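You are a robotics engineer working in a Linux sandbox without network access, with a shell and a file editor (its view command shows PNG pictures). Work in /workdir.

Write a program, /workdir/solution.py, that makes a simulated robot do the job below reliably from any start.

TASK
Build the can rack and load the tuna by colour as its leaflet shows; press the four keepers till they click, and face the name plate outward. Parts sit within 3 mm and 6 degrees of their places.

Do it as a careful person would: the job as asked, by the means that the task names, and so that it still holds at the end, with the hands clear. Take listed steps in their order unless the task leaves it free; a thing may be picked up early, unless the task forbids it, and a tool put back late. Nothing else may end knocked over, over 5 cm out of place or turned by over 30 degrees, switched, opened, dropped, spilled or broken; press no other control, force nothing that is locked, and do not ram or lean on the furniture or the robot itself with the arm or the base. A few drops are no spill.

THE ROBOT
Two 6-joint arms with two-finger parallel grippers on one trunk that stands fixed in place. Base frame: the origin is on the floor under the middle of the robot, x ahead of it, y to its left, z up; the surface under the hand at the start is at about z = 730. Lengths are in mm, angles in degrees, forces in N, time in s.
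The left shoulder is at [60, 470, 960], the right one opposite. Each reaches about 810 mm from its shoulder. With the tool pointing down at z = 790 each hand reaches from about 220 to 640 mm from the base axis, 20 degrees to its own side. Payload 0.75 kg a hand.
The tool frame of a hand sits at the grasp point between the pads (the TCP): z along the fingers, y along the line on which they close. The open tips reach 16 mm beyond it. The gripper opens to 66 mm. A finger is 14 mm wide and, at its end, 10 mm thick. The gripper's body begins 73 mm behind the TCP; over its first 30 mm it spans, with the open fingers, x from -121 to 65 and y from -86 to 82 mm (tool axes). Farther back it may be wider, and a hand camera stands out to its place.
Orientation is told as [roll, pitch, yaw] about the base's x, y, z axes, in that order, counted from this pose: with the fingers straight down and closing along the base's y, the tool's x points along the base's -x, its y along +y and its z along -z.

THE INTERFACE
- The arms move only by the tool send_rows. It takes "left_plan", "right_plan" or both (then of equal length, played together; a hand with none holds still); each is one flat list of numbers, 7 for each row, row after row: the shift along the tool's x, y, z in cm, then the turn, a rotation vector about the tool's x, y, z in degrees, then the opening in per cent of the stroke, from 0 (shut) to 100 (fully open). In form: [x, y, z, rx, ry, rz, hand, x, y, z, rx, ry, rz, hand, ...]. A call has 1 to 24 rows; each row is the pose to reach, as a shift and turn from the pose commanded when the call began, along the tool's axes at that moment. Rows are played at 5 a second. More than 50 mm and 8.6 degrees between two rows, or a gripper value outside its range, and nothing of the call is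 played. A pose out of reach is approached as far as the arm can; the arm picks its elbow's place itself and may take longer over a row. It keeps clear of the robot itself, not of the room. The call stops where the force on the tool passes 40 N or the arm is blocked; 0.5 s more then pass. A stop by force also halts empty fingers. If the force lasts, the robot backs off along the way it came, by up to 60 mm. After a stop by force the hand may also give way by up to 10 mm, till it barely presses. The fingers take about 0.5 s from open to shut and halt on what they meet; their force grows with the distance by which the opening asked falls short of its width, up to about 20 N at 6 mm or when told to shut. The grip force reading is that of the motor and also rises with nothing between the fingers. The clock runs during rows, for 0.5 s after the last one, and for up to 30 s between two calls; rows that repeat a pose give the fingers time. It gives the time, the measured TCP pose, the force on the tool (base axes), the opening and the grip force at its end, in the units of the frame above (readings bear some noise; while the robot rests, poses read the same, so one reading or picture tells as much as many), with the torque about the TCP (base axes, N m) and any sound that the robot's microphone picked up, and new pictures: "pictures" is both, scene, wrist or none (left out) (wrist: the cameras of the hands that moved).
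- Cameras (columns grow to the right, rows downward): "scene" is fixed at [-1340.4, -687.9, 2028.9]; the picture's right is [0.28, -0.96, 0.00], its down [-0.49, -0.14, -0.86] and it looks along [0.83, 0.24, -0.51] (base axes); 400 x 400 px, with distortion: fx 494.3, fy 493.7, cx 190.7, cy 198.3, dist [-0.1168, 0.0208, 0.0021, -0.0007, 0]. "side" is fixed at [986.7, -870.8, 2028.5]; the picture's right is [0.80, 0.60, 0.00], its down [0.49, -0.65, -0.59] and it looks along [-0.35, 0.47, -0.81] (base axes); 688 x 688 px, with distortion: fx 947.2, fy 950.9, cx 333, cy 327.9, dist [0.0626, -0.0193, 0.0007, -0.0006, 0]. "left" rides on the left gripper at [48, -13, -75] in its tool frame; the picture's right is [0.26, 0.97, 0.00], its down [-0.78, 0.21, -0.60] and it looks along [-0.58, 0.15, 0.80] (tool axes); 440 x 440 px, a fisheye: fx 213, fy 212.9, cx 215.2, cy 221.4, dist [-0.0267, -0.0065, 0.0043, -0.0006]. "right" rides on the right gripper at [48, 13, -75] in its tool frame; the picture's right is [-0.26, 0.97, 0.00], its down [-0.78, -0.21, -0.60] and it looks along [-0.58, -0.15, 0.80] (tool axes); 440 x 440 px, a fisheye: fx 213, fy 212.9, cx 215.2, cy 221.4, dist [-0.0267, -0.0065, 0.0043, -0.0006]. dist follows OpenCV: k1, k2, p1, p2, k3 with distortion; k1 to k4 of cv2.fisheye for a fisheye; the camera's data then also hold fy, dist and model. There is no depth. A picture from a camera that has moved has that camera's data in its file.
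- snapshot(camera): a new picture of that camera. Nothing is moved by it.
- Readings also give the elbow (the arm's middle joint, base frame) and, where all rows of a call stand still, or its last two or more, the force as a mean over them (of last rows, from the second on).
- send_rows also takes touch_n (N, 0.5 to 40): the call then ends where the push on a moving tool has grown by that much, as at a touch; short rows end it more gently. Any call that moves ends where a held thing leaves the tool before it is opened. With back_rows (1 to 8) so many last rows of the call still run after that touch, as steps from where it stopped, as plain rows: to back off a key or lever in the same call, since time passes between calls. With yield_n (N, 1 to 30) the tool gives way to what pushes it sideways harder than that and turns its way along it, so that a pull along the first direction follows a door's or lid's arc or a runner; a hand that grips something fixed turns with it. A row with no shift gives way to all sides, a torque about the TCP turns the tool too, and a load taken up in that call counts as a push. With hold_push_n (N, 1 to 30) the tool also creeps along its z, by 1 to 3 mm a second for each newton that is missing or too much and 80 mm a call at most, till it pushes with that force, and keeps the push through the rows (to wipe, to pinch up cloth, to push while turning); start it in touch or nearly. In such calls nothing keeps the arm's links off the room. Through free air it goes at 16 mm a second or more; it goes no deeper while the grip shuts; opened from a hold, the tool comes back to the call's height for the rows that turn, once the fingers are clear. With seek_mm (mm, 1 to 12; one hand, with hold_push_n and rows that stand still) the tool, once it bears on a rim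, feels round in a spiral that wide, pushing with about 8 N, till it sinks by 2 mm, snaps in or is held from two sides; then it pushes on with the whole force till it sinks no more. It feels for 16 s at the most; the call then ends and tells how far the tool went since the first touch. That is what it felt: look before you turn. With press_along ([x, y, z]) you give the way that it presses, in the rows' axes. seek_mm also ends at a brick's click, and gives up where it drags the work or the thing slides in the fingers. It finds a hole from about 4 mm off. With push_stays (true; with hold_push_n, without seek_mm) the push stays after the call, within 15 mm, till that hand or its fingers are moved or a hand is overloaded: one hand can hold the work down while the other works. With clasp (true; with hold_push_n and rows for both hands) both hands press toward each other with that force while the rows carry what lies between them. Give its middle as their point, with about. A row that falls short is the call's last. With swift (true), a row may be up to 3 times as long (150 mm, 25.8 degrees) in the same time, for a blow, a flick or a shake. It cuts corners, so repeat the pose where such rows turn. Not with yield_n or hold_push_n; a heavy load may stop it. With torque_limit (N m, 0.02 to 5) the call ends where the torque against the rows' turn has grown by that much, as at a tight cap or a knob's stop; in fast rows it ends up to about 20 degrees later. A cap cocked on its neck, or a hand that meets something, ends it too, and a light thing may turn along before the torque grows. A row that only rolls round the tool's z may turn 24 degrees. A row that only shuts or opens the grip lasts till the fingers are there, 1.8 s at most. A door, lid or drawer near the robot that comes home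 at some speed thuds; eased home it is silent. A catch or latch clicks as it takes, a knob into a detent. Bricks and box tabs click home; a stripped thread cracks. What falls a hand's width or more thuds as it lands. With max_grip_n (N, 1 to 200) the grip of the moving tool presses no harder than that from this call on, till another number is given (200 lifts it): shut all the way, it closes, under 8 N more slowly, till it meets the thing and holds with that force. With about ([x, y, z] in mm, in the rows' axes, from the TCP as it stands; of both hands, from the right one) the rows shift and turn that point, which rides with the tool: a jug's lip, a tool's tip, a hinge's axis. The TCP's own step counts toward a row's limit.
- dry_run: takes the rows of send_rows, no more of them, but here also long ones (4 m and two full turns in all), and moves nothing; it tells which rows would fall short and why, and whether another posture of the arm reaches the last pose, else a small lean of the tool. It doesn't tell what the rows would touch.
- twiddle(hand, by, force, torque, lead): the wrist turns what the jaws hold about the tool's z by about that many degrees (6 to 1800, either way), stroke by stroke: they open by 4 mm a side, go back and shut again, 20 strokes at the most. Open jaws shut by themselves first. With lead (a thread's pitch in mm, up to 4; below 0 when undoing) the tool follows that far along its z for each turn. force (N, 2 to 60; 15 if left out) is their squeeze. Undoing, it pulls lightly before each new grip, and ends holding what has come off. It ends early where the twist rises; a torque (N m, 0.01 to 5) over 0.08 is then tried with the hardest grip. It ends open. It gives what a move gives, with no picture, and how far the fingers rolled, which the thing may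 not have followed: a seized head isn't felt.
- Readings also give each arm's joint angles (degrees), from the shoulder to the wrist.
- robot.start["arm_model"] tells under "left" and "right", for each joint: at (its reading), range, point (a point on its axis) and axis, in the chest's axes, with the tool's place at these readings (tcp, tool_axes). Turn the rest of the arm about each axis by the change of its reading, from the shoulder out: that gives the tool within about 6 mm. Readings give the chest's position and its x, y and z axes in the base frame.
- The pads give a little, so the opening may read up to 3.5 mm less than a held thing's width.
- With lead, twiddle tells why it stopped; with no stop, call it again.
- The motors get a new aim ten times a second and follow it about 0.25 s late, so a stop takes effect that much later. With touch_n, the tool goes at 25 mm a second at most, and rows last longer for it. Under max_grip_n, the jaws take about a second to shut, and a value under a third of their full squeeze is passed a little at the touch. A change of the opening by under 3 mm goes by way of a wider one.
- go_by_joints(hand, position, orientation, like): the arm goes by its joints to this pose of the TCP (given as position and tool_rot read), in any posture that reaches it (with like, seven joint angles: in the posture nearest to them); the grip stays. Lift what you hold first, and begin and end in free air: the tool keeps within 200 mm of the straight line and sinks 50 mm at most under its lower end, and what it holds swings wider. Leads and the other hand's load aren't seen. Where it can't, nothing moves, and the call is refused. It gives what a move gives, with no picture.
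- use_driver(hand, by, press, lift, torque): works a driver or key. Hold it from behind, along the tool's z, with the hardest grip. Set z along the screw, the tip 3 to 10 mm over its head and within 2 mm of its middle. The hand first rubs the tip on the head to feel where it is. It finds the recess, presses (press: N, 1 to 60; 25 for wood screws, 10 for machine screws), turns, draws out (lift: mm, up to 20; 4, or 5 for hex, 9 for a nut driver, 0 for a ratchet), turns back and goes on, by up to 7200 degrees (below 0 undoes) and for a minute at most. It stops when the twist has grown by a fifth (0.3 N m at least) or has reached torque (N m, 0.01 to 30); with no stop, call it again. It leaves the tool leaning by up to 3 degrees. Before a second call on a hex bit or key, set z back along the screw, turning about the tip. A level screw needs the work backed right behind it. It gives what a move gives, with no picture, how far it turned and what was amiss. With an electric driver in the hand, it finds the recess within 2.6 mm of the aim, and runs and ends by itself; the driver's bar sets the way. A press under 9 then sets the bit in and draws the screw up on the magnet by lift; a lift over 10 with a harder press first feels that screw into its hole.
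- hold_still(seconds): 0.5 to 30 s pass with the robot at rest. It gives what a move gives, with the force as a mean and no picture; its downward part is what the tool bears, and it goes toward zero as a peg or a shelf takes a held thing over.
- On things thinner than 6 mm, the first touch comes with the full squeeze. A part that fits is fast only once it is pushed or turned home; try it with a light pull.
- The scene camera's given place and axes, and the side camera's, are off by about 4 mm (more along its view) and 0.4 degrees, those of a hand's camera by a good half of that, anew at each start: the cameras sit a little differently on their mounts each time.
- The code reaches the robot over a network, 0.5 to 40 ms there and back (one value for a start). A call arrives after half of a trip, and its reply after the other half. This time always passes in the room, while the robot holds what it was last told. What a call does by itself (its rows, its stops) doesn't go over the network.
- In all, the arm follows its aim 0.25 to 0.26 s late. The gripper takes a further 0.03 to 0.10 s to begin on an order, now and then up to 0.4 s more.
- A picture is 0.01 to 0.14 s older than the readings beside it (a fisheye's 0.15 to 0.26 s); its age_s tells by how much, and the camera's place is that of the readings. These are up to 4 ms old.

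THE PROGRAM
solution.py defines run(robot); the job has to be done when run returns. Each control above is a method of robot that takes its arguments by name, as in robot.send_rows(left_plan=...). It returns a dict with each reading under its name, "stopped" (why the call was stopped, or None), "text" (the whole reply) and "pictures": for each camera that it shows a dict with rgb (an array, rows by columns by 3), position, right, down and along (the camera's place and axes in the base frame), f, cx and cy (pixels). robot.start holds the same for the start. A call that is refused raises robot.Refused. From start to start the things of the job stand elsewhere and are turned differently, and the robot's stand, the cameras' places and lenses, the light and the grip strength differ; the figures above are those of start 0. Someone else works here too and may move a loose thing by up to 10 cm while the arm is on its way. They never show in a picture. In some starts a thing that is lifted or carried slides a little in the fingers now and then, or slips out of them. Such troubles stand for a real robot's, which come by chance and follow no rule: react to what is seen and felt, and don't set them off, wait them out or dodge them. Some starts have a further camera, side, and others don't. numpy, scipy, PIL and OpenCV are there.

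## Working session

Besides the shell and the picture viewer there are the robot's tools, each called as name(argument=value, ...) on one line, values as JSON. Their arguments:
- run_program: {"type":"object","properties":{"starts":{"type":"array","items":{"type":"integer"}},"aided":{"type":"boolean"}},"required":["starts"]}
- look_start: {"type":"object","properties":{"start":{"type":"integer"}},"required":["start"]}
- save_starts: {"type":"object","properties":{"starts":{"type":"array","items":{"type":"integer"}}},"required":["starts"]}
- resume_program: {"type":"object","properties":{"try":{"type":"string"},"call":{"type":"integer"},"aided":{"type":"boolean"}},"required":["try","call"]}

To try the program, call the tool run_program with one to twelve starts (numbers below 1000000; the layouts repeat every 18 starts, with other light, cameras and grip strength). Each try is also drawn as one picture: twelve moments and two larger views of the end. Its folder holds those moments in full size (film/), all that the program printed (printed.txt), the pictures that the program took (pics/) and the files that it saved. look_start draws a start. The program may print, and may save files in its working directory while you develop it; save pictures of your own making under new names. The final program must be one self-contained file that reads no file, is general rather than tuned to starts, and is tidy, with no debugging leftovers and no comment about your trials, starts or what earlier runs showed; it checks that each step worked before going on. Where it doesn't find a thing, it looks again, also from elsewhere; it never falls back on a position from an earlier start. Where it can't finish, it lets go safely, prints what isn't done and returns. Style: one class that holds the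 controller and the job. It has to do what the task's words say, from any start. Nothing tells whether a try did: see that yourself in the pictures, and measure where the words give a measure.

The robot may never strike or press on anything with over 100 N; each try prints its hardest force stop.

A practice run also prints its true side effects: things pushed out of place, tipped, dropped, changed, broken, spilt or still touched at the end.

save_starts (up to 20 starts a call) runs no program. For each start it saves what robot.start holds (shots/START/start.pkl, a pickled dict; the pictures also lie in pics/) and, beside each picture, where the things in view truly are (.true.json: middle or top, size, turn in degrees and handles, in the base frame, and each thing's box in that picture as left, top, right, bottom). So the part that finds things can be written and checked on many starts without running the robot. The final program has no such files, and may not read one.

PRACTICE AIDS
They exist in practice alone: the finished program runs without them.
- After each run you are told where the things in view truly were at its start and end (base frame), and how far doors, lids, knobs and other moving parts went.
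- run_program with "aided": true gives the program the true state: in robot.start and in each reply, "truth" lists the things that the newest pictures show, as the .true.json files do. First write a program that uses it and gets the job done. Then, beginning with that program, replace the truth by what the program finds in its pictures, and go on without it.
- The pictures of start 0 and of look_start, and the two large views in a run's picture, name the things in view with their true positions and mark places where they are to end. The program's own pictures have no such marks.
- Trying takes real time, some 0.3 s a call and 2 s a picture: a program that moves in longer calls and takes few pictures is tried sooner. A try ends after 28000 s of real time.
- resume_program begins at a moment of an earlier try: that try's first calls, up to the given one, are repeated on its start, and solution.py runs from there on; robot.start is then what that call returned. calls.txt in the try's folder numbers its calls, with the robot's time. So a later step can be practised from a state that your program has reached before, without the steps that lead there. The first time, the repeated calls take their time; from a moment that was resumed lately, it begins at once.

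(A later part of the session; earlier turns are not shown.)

View /workdir/v/a.png

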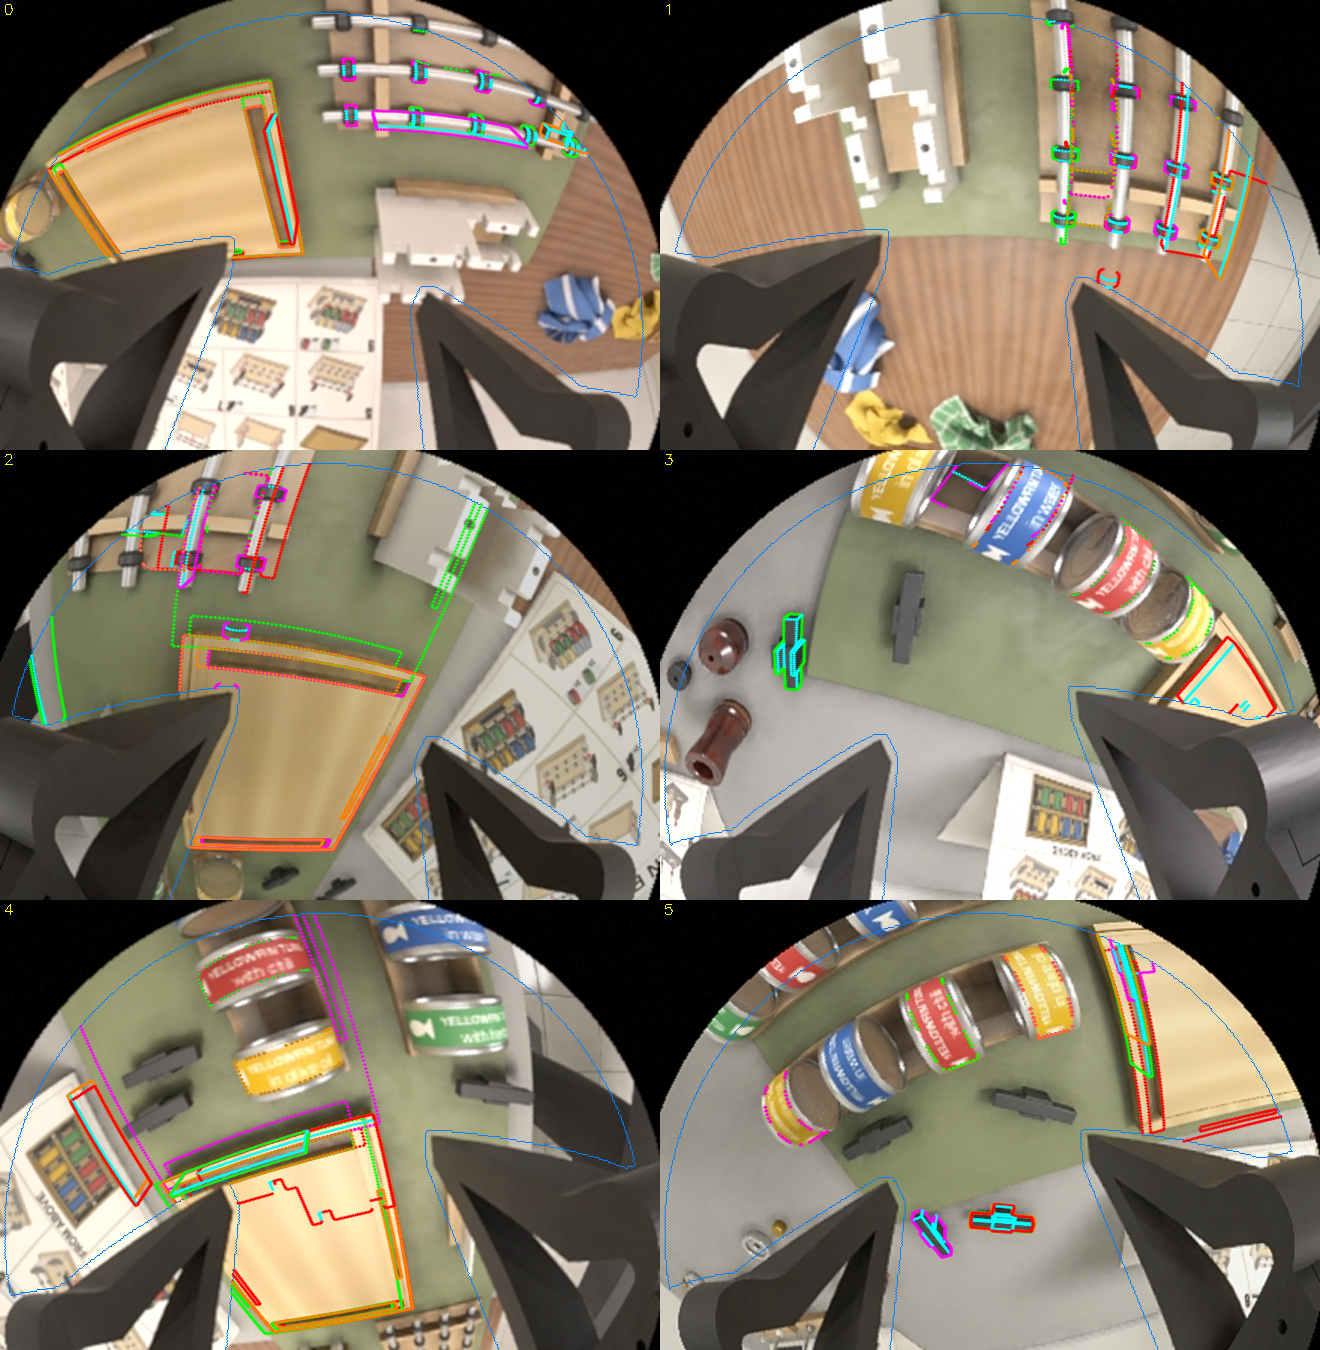

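```bash
cd /workdir && ls -la . src dev
```

```text
.:
total 56
drwxr-xr-x 10 agent agent 4096 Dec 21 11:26 .
drwxr-xr-x 22 root  root  4096 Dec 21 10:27 ..
drwxr-xr-x  2 agent agent 4096 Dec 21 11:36 dev
drwxr-xr-x  2 agent agent 4096 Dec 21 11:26 old
drwxr-xr-x  2 agent agent 4096 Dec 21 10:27 pics
drwxr-xr-x 15 agent agent 4096 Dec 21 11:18 runs
drwxr-xr-x 20 agent agent 4096 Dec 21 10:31 shots
-rw-r--r--  1 agent agent 6179 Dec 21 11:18 solution.py
drwxr-xr-x  2 agent agent 4096 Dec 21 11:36 src
drwxr-xr-x  3 agent agent 4096 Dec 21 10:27 start0
drwxr-xr-x  2 agent agent 4096 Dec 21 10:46 v

dev:
total 280
drwxr-xr-x  2 agent agent  4096 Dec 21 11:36 .
drwxr-xr-x 10 agent agent  4096 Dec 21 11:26 ..
-rw-r--r--  1 agent agent  1674 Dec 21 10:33 base.py
-rw-r--r--  1 agent agent  1583 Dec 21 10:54 calib.py
-rw-r--r--  1 agent agent  1982 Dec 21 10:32 cam.py
-rw-r--r--  1 agent agent  2738 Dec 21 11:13 e7.py
-rw-r--r--  1 agent agent  2087 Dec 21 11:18 e8.py
-rw-r--r--  1 agent agent   580 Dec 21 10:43 ex.py
-rw-r--r--  1 agent agent   997 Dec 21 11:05 f1.py
-rw-r--r--  1 agent agent  3642 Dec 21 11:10 f2.py
-rw-r--r--  1 agent agent   832 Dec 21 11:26 f3.py
-rw-r--r--  1 agent agent   646 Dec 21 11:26 f4.py
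-rw-r--r--  1 agent agent  1191 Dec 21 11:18 g1.py
-rw-r--r--  1 agent agent  1150 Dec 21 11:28 h1.py
-rw-r--r--  1 agent agent  1157 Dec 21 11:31 h2.py
-rw-r--r--  1 agent agent 48729 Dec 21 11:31 hid2.pkl
-rw-r--r--  1 agent agent 78095 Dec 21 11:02 hidden.pkl
-rw-r--r--  1 agent agent  3160 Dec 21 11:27 k1.py
-rw-r--r--  1 agent agent  1147 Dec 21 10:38 kin.py
-rw-r--r--  1 agent agent  1238 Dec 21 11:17 lag.py
-rw-r--r--  1 agent agent  1012 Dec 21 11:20 lag2.py
-rw-r--r--  1 agent agent  1627 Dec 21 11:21 lag3.py
-rw-r--r--  1 agent agent  2821 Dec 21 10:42 lib.py
-rw-r--r--  1 agent agent  1372 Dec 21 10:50 m1.py
-rw-r--r--  1 agent agent   801 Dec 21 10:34 mont.py
-rw-r--r--  1 agent agent  6109 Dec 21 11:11 mounts.pkl
-rw-r--r--  1 agent agent  2052 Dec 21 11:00 parts0.py
-rw-r--r--  1 agent agent  4483 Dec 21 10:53 poses.pkl
-rw-r--r--  1 agent agent  5232 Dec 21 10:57 poses2.pkl
-rw-r--r--  1 agent agent   595 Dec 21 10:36 rect.py
-rw-r--r--  1 agent agent  1489 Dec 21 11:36 s1.py
-rw-r--r--  1 agent agent   531 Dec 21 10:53 t1.py
-rw-r--r--  1 agent agent  1607 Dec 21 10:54 t2.py
-rw-r--r--  1 agent agent  1323 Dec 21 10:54 t3.py
-rw-r--r--  1 agent agent  1293 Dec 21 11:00 t4.py
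-rw-r--r--  1 agent agent  1726 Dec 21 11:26 tools.py
-rw-r--r--  1 agent agent  1386 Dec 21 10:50 vis0.py

src:
total 52
drwxr-xr-x  2 agent agent  4096 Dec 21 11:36 .
drwxr-xr-x 10 agent agent  4096 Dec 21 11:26 ..
-rw-r--r--  1 agent agent  1953 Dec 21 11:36 a_geom.py
-rw-r--r--  1 agent agent  5211 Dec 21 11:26 b_shapes.py
-rw-r--r--  1 agent agent 13119 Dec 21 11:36 c_view.py
-rw-r--r--  1 agent agent  2170 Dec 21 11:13 d_arm.py
-rw-r--r--  1 agent agent  3536 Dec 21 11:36 e_hand.py
-rw-r--r--  1 agent agent  5860 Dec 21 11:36 f_parts.py
```

```bash
cd /workdir && cat src/a_geom.py src/b_shapes.py
```

```text
import functools
import itertools
import math
from types import SimpleNamespace as Record

import cv2
import numpy as np
from scipy.spatial import ConvexHull
from scipy.spatial.transform import Rotation

X, Y, Z = np.eye(3)
DOWN = np.diag([-1.0, 1.0, -1.0])
TABLE = 730.0


# ---------------------------------------------------------------- poses (4 x 4; mm and degrees)

def unit(v):
    v = np.asarray(v, float)
    return v / (np.linalg.norm(v, axis=-1, keepdims=True) + 1e-12)


def turn(vector):
    """The rotation matrix of a rotation vector in degrees."""
    return cv2.Rodrigues(np.radians(np.asarray(vector, float)))[0]


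def turn_vector(matrix):
    return Rotation.from_matrix(matrix[:3, :3]).as_rotvec(degrees=True)


def pose(place=(0, 0, 0), axes=None, yaw=0.0):
    m = np.eye(4)
    m[:3, :3] = turn(Z * yaw) if axes is None else axes
    m[:3, 3] = place
    return m


def inv(m):
    return pose(-m[:3, :3].T @ m[:3, 3], m[:3, :3].T)


def apply(m, points):
    return np.asarray(points, float) @ m[:3, :3].T + m[:3, 3]


def shifted(m, by):
    return pose(m[:3, 3] + by, m[:3, :3])


def nudged(m, step):
    """m shifted by step[:3] and turned about its own origin by step[3:], both in the outer axes."""
    return pose(m[:3, 3] + step[:3], turn(step[3:]) @ m[:3, :3])


def gap(a, b):
    """The step that takes b to a."""
    return np.r_[a[:3, 3] - b[:3, 3], turn_vector(a[:3, :3] @ b[:3, :3].T)]


def yaw_of(m):
    return np.degrees(np.arctan2(m[1, 0] - m[0, 1], m[0, 0] + m[1, 1]))


def wrap(angle):
    return (angle + 180.0) % 360.0 - 180.0


def spread(frame, shift, angle, about):
    """Columns of one-sigma steps of a body at `about` that shifts and turns along the axes of `frame`."""
    axes = frame[:3, :3]
    turns = axes * np.broadcast_to(angle, 3)
    lever = np.cross(np.radians(turns.T), about - frame[:3, 3]).T
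    return np.block([[axes * np.broadcast_to(shift, 3), lever], [np.zeros((3, 3)), turns]])


# ---------------------------------------------------------------- shapes

def new_shape(look):
    """Convex solids, which hide and collide, and the edges that a camera can find on them.

    `look` names the picture channel in which the thing is brighter than its surroundings.
    An edge is a row of point, span, the normals of its two faces and the way to its bright side, if known.
    """
    return Record(look=look, planes=np.zeros((0, 10, 4)), corners=np.zeros((0, 3)),
                  edges=np.zeros((0, 5, 3)), tubes=[], middle=None, radius=0.0)


def add_solid(shape, corners):
    planes = np.unique(ConvexHull(corners).equations.round(4), axis=0)
    shape.planes = np.concatenate([shape.planes, [np.resize(planes, (10, 4))]])
    shape.corners = np.concatenate([shape.corners, corners])
    shape.middle = (shape.corners.min(axis=0) + shape.corners.max(axis=0)) / 2
    shape.radius = np.linalg.norm(shape.corners - shape.middle, axis=1).max()
    return shape


def add_block(shape, low, high):
    return add_solid(shape, list(itertools.product(*zip(low, high))))


def add_drum(shape, y0, y1, radius):
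    ring = [(np.cos(a), np.sin(a)) for a in np.radians(np.arange(0, 360, 45))]
    add_solid(shape, [(1.04 * radius * x, y, 1.04 * radius * z) for x, z in ring for y in (y0, y1)])


def add_line(shape, a, b, face, other, bright=(0, 0, 0), pitch=2.0):
    a, b = np.array(a, float), np.array(b, float)
    n = max(1, round(np.linalg.norm(b - a) / pitch))
    rows = [[a + (b - a) * (i + 0.5) / n, (b - a) / n, face, other, bright] for i in range(n)]
    shape.edges = np.concatenate([shape.edges, rows])


def add_box(shape, low, high):
    add_block(shape, low, high)
    ends = np.array([low, high], float)
    for k, u, v in itertools.product(range(3), (0, 1), (0, 1)):
        i, j = (k + 1) % 3, (k + 2) % 3
        a = ends[0].copy()
        a[i], a[j] = ends[u, i], ends[v, j]
        b = a.copy()
        b[k] = high[k]
        add_line(shape, a, b, np.eye(3)[i] * (2 * u - 1), np.eye(3)[j] * (2 * v - 1))


def add_outline(shape, x0, x1, y0, y1, sign, pitch=3.0):
    """The rim of a bright level face at z = 0 (sign 1), or of a dark recess in it (sign -1)."""
    for a, b, out in (((x0, y0), (x0, y1), -X), ((x1, y0), (x1, y1), X),
                      ((x0, y0), (x1, y0), -Y), ((x0, y1), (x1, y1), Y)):
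        add_line(shape, (*a, 0), (*b, 0), Z, sign * out, -sign * out, pitch)


def add_circle(shape, centre, axis, radius, count, kind):
    u = unit(np.cross(axis, X))
    for angle in np.arange(count) * 2 * np.pi / count:
        out = u * np.cos(angle) + np.cross(axis, u) * np.sin(angle)
        faces = {'rim': (axis, out, 0 * X), 'hole': (axis, axis, out), 'band': (out, out, -axis)}[kind]
        row = [centre + radius * out, np.cross(axis, out) * 2 * np.pi * radius / count, *faces]
        shape.edges = np.concatenate([shape.edges, [row]])


def add_tube(shape, y0, y1, radius, count):
    """A cylinder's flank along y, which shows as two outlines."""
    shape.tubes += [(y0 + (y1 - y0) * (i + 0.5) / count, (y1 - y0) / count, radius) for i in range(count)]


def edges_from(shape, eye):
    """The shape's edges, with the outlines of its tubes for an eye at this place."""
    rows, away = [shape.edges], np.hypot(eye[0], eye[2])
    to_eye = eye * (1, 0, 1) / away
    across = np.array([to_eye[2], 0, -to_eye[0]])
    for y, span, radius in shape.tubes:
        c = min(radius / away, 1)
        for side in (-1, 1):
            out = c * to_eye + side * np.sqrt(1 - c * c) * across
            rows.append([[y * Y + radius * out, span * Y, to_eye, -to_eye, -out]])
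    return np.concatenate(rows)


def hidden(points, things):
    """Which points lie behind one of the things, each a (shape, pose), as seen from the origin."""
    out, length = np.zeros(len(points), bool), np.linalg.norm(points, axis=1)
    for shape, at in things:
        middle = apply(at, shape.middle)
        along = np.clip(points @ middle / length, 0, length)
        near = middle @ middle - 2 * along * (points @ middle) / length + along ** 2 < shape.radius ** 2
        if near.any():
            normals = shape.planes[..., :3] @ at[:3, :3].T
            height = (shape.planes[..., 3] - normals @ at[:3, 3] + 0.25)[..., None]
            slope = normals @ points[near].T
            t = -height / np.where(np.abs(slope) < 1e-9, 1e-9, slope)
            enter, leave = np.where(slope < 0, t, 0).max(axis=1), np.where(slope < 0, 1, t).min(axis=1)
            out[near] |= ((enter < leave) & (enter < 1 - 0.5 / length[near])).any(axis=0)
    return out


def room(balls, things, enough=30.0):
    """The least gap between the balls (rows of x, y, z, radius) and the things, up to `enough`."""
    for shape, at in things:
        local = (balls[:, :3] - at[:3, 3]) @ at[:3, :3]
        near = ((local - shape.middle) ** 2).sum(axis=1) < (shape.radius + enough + balls[:, 3]) ** 2
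        if near.any():
            heights = shape.planes[..., :3] @ local[near].T + shape.planes[..., 3:]
            enough = min(enough, (heights.max(axis=1) - balls[near, 3]).min())
    return enough


def moved(at, balls):
    return np.column_stack([apply(at, balls[:, :3]), balls[:, 3]])
```

```bash
cd /workdir && cat src/c_view.py
```

```text
# ---------------------------------------------------------------- finding shapes in a picture

BINS = 12


def new_view(picture):
    """One picture of a hand's fisheye camera. Poses that go with it are in the camera's frame."""
    rgb = picture['rgb'].astype(np.float32)
    focal, centre = np.array([picture['f'], picture['fy']]), np.array([picture['cx'], picture['cy']])
    rows, cols = np.indices(rgb.shape[:2])
    free = np.hypot(cols - centre[0], rows - centre[1]) < focal[0]
    free[[0, 1, 2, -3, -2, -1]] = free[:, [0, 1, 2, -3, -2, -1]] = False
    return Record(rgb=rgb, focal=focal, centre=centre, dist=picture['dist'], free=free, kept={})


def lens(view, angle):
    square, (k1, k2, k3, k4) = angle * angle, view.dist
    return 1 + square * (k1 + square * (k2 + square * (k3 + square * k4)))


def project(view, points):
    r = np.hypot(points[..., 0], points[..., 1]) + 1e-9
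    angle = np.minimum(np.arctan2(r, points[..., 2]), 1.6)
    return view.centre + view.focal * points[..., :2] * (angle * lens(view, angle) / r)[..., None]


def rays(view, pixels):
    xy = (np.asarray(pixels, float) - view.centre) / view.focal
    angle = r = np.linalg.norm(xy, axis=-1, keepdims=True) + 1e-9
    for _ in range(6):
        angle = r / lens(view, angle)
    return np.concatenate([np.sin(angle) * xy / r, np.cos(angle)], axis=-1)


def sample(image, pixels):
    p = pixels.astype(np.float32)
    return cv2.remap(image, p[..., 0], p[..., 1], cv2.INTER_LINEAR, borderMode=cv2.BORDER_REPLICATE)


def cells(view, pixels):
    """The rows and columns nearest to the pixels."""
    return tuple(np.clip((pixels[..., 1 - k] + 0.5).astype(int), 0, view.free.shape[k] - 1) for k in (0, 1))


def channel(view, look):
    """Per pixel: the channel's gradient (x, y), the gradient that counts as a clear edge, and its value."""
    if look not in view.kept:
        rgb = cv2.GaussianBlur(view.rgb, (0, 0), 0.6)
        top = rgb.max(axis=2)
        value = {'red': rgb[..., 0], 'white': rgb[..., 2], 'dark': -rgb[..., :2].mean(axis=2),
                 'colour': top - rgb.min(axis=2), 'green': rgb @ np.float32([-1, 1.5, -0.5])}[look]
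        gx, gy = (cv2.Scharr(value, cv2.CV_32F, *d) / 32 for d in ((1, 0), (0, 1)))
        clear = 1.0 + 0.03 * cv2.GaussianBlur(top if look in ('colour', 'green') else np.abs(value), (0, 0), 2)
        view.kept[look] = np.dstack([gx, gy, clear, value])
    return view.kept[look]


def edge_maps(view, look, blur):
    """For each gradient direction, how near (0 to 1) a clear edge of that direction is."""
    if (look, blur) not in view.kept:
        gx, gy, clear, _ = cv2.split(channel(view, look))
        size = np.hypot(gx, gy) + 1e-6
        strength = size ** 2 / (size ** 2 + (1.5 * clear) ** 2) * view.free
        disc = cv2.getStructuringElement(cv2.MORPH_ELLIPSE, (2 * (blur // 2) + 1,) * 2)
        maps = []
        for angle in np.arange(BINS) * 2 * np.pi / BINS:
            along = (gx * math.cos(angle) + gy * math.sin(angle)) / size
            match = np.clip((along - 0.85) / 0.11, 0, 1) * strength
            maps.append(cv2.GaussianBlur(cv2.dilate(match, disc), (0, 0), 0.6 * blur))
        view.kept[look, blur] = np.array(maps)
    return view.kept[look, blur]


def visible(view, shape, at, others):
    """Point, span and bright side (zero if unknown) of the shape's edges that are in view."""
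    eye = inv(at)[:3, 3]
    point, span, face, other, bright = edges_from(shape, eye).transpose(1, 0, 2)
    to_eye = unit(eye - point)
    a, b = (face * to_eye).sum(axis=1), (other * to_eye).sum(axis=1)
    outline = (a * b < 0) & ~bright.any(axis=1)
    bright = np.where(outline[:, None], -(face + other), bright)
    keep = np.where((face == other).all(axis=1), a > 0.25, np.maximum(a, b) > 0.03)
    keep &= bright.any(axis=1) | (np.minimum(a, b) > 0.15)
    points = apply(at, point)
    keep &= view.free[cells(view, project(view, points))]
    keep[keep] = ~hidden(points[keep], [(shape, at), *others])
    outline &= keep
    beyond = 2 * apply(at, point[outline] - bright[outline])
    alike = [thing for thing in others if thing[0].look == shape.look]
    bright[outline] *= ~hidden(beyond, [(shape, at), *alike])[:, None]
    return np.stack([point, span, bright], 1)[keep]


def linearise(view, rows, at):
    """Pixels, normals (to the bright side), weights and pixel shifts per step of the pose."""
    point, span, bright = (rows @ at[:3, :3].T).transpose(1, 0, 2)
    pixel = project(view, point + at[:3, 3])
    slope = np.stack([project(view, point + at[:3, 3] + 0.01 * d) - pixel for d in (X, Y, Z)], 2) * 100
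    along = np.einsum('nij,nj->ni', slope, span)
    normal = unit(along[:, ::-1] * (1, -1))
    normal[np.einsum('ni,nij,nj->n', normal, slope, bright) < 0] *= -1
    weight = np.minimum(np.linalg.norm(along, axis=1) / 4, 1.5)
    return pixel, normal, weight, np.concatenate([slope, np.radians(np.cross(point[:, None], slope))], 2)


def offsets(view, look, pixel, normal, signed, reach):
    """How far along each normal the best edge lies, and how clear it is (0 to 1)."""
    steps = np.arange(-reach - 0.5, reach + 0.6, 0.5)
    line = pixel[:, None] + steps[:, None] * normal[:, None]
    side = normal[:, None, ::-1] * (1, -1)
    field = sum(sample(channel(view, look), line + k * side) for k in (-1, 0, 1)) / 3
    rise = (field[..., :2] * normal[:, None]).sum(axis=2)
    rise = np.where(signed[:, None], rise, np.abs(rise))
    straight = rise > 0.8 * np.linalg.norm(field[..., :2], axis=2)
    power = np.maximum(rise, 0) / field[..., 2] * straight * view.free[cells(view, line)]
    peak = (rise[:, 1:-1] >= rise[:, :-2]) & (rise[:, 1:-1] > rise[:, 2:])
    merit = peak * np.sqrt(power[:, 1:-1]) * np.exp(-(steps[1:-1] / reach) ** 2)
    k, n = merit.argmax(axis=1) + 1, np.arange(len(pixel))
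    before, top, after = rise[n, k - 1], rise[n, k], rise[n, k + 1]
    fine = np.clip(0.5 * (before - after) / np.minimum(before - 2 * top + after, -1e-6), -0.5, 0.5)
    return steps[k] + 0.5 * fine, np.clip(power[n, k] - 0.3, 0, 1) * (merit.max(axis=1) > 0)


def likely_poses(view, look, rows, at, root):
    """The best poses within the one-sigma steps `root` around `at`, by coarse-to-fine sampling of edge maps."""
    random = np.random.default_rng(0)
    pixel, normal, weight, jac = linearise(view, rows, at)
    pick = random.choice(len(rows), 128, p=weight / weight.sum())
    pixel, normal, jac, signed = pixel[pick], normal[pick], jac[pick] @ root, rows[pick, 2].any(axis=1)
    power, basis = np.linalg.eigh(np.einsum('nij,nik->jk', jac, jac) / len(pick))
    size, jac = np.sqrt(np.maximum(power, 1e-9)), jac @ basis
    if size[-1] < 0.8:
        return [at]
    bins = np.round(np.arctan2(normal[:, 1], normal[:, 0]) * BINS / (2 * np.pi)).astype(int) % BINS
    best, width = np.zeros((1, 6)), np.full(6, 1.3)
    for blur in [b for b in (8, 4) if size[-1] > 1.2 * b] + [2, 2]:
        count = 3000 if len(best) == 1 else 1200
        tried = best[np.arange(count) % len(best)] + random.normal(size=(count, 6)) * width
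        tried[:len(best)] = best
        r, c = cells(view, pixel + (tried @ jac.reshape(-1, 6).T).reshape(count, -1, 2))
        maps = edge_maps(view, look, blur)
        hit = maps[bins, r, c]
        hit[:, ~signed] = 0.5 * np.maximum(hit[:, ~signed], maps[bins[~signed] - BINS // 2, r[:, ~signed], c[:, ~signed]])
        ranked = tried[np.argsort(0.006 * (tried ** 2).sum(axis=1) - hit.mean(axis=1))[:400]]
        best = ranked[distinct(ranked * size, blur, 8)]
        width = np.minimum(0.6, 0.5 * blur / size)
    return [at] + [nudged(at, root @ basis @ step) for step in best[:3]]


def distinct(ranked, apart, count):
    """The indices of the first rows that lie so far apart from each other."""
    left, chosen = np.ones(len(ranked), bool), []
    while left.any() and len(chosen) < count:
        chosen.append(left.argmax())
        left &= np.linalg.norm(ranked - ranked[chosen[-1]], axis=1) > apart
    return chosen


def refine(view, shape, at, prior, stiff, others):
    """The nearest fit: its pose, the `share` of the `seen` edge length (pixels) that matches, its covariance."""
    for number, reach in enumerate((4.0, 3.0, 2.0, 2.0)):
        if number % 2 == 0:
            rows = visible(view, shape, at, others)
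            if len(rows) < 8:
                return Record(at=at, share=0.0, seen=0.0, merit=0.0)
        signed = rows[:, 2].any(axis=1)
        pixel, normal, weight, jac = linearise(view, rows, at)
        miss, clear = offsets(view, shape.look, pixel, normal, signed, reach)
        jac = np.einsum('ni,nij->nj', normal, jac)
        weight = weight * np.where(signed, 1, 0.3)
        step, pull = np.zeros(6), stiff @ gap(prior, at)
        for scale in (reach, 0.5 * reach, 0.3 * reach, 0.3 * reach):
            w = weight * clear / (1 + ((miss - jac @ step) / scale) ** 2) ** 2
            info = jac.T @ (w[:, None] * jac) + stiff
            step = np.linalg.solve(info, jac.T @ (w * miss) + pull)
        at = nudged(at, step)
    share = (weight * clear * np.exp(-(miss - jac @ step) ** 4)).sum() / weight.sum()
    off = gap(prior, at)
    return Record(at=at, share=share, seen=4 * weight.sum(), cov=np.linalg.inv(info),
                  merit=share - 0.003 * off @ stiff @ off)


def fit_shape(view, shape, at, cov, others=()):
    """Fit the shape, which is expected at `at` with this covariance, behind the `others`."""
    rows = visible(view, shape, at, others)
    starts = likely_poses(view, shape.look, rows, at, np.linalg.cholesky(cov)) if len(rows) >= 8 else [at]
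    return max((refine(view, shape, start, at, np.linalg.inv(cov), others) for start in starts),
               key=lambda fit: fit.merit)


def sweep(view, kind, camera, floor, count):
    """Rough poses, best first, in which a part of this kind may rest anywhere in the view.

    `floor` gives the height of the ground at places, and nan where no part is looked for.
    """
    random = np.random.default_rng(0)
    _, _, clear, value = cv2.split(channel(view, kind.shape.look))
    rise = cv2.morphologyEx(value, cv2.MORPH_TOPHAT, np.ones((kind.blob, kind.blob), np.uint8))
    pixels = np.argwhere(view.free & (rise > 4 * clear))[::2, ::-1]
    sight = rays(view, pixels) @ camera[:3, :3].T
    sight = sight[sight[:, 2] < -0.55]
    sight /= -sight[:, 2:]
    sight = sight[np.isfinite(floor(camera[:3, 3] + sight * (camera[2, 3] - TABLE - 30)))]
    if len(sight) == 0:
        return []
    image = np.dstack([cv2.GaussianBlur(value, (0, 0), 1.2), 5 * clear, view.free.astype(np.float32)])
    swing, found = 150 / kind.shape.radius, []
    for rest in kind.rests:
        edges = kind.shape.edges[random.permutation(len(kind.shape.edges))] @ rest[:3, :3].T
        edges = edges[edges[:, 2:4, 2].max(axis=1) > -0.3][:96]
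        edges[:, 0] += rest[:3, 3]
        n = 12000 // len(kind.rests)
        yaw, point = random.uniform(0, 360, n), edges[random.integers(len(edges), size=n), 0]
        hit = camera[:3, 3] + sight[random.integers(len(sight), size=n)] * (camera[2, 3] - TABLE - 8 - point[:, 2:])
        place = hit[:, 0] + 1j * hit[:, 1] - (point[:, 0] + 1j * point[:, 1]) * np.exp(1j * np.radians(yaw))
        tried = np.column_stack([place.real, place.imag, yaw])
        for width, keep in ((2.0, 40), (1.2, 20), (0.6, 12), (0.0, count)):
            score = contrast(view, image, edges, camera, tried, floor(tried))
            order = np.argsort(-score)[:1500]
            order = order[distinct(tried[order] * (1, 1, 0.5 / swing), 8 if width else 14, keep)]
            best = tried[order]
            tried = np.vstack([best, np.repeat(best, 40, axis=0) + random.normal(size=(40 * len(best), 3))
                               * width * (2, 2, swing)])
        found += [(s, pose((x, y, z), yaw=a) @ rest) for s, (x, y, a), z in zip(score[order], best, floor(best))]
    return [at for s, at in sorted(found, key=lambda pair: -pair[0])[:count] if s > 0.3]


def contrast(view, image, edges, camera, places, heights):
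    """For each row of x, y and yaw: how much brighter the picture is inside the edges than outside."""
    point, _, face, other, bright = edges.transpose(1, 0, 2)
    axes = Rotation.from_rotvec(np.outer(places[:, 2], Z), degrees=True).as_matrix()
    eye = np.einsum('nji,nj->ni', axes, camera[:3, 3] - np.column_stack([places[:, :2], np.nan_to_num(heights)]))
    a, b = (eye @ normal.T - (point * normal).sum(axis=1) for normal in (face, other))
    marked = bright.any(axis=1)
    facing = np.where(marked, a > 0, a * b < 0)
    inward = unit(np.where(marked[:, None], bright, -(face + other)))
    to_camera = (axes.transpose(0, 2, 1) @ camera[:3, :3]).astype(np.float32)
    inner, outer = (sample(image, project(view, (point + k * inward - eye[:, None]).astype(np.float32) @ to_camera))
                    for k in (2.5, -3.5))
    counted = facing * inner[..., 2] * outer[..., 2]
    score = (counted * np.tanh((inner[..., 0] - outer[..., 0]) / inner[..., 1])).sum(axis=1)
    return np.isfinite(heights) * score / (np.maximum(counted.sum(axis=1), 0.6 * facing.sum(axis=1)) + 2)
```

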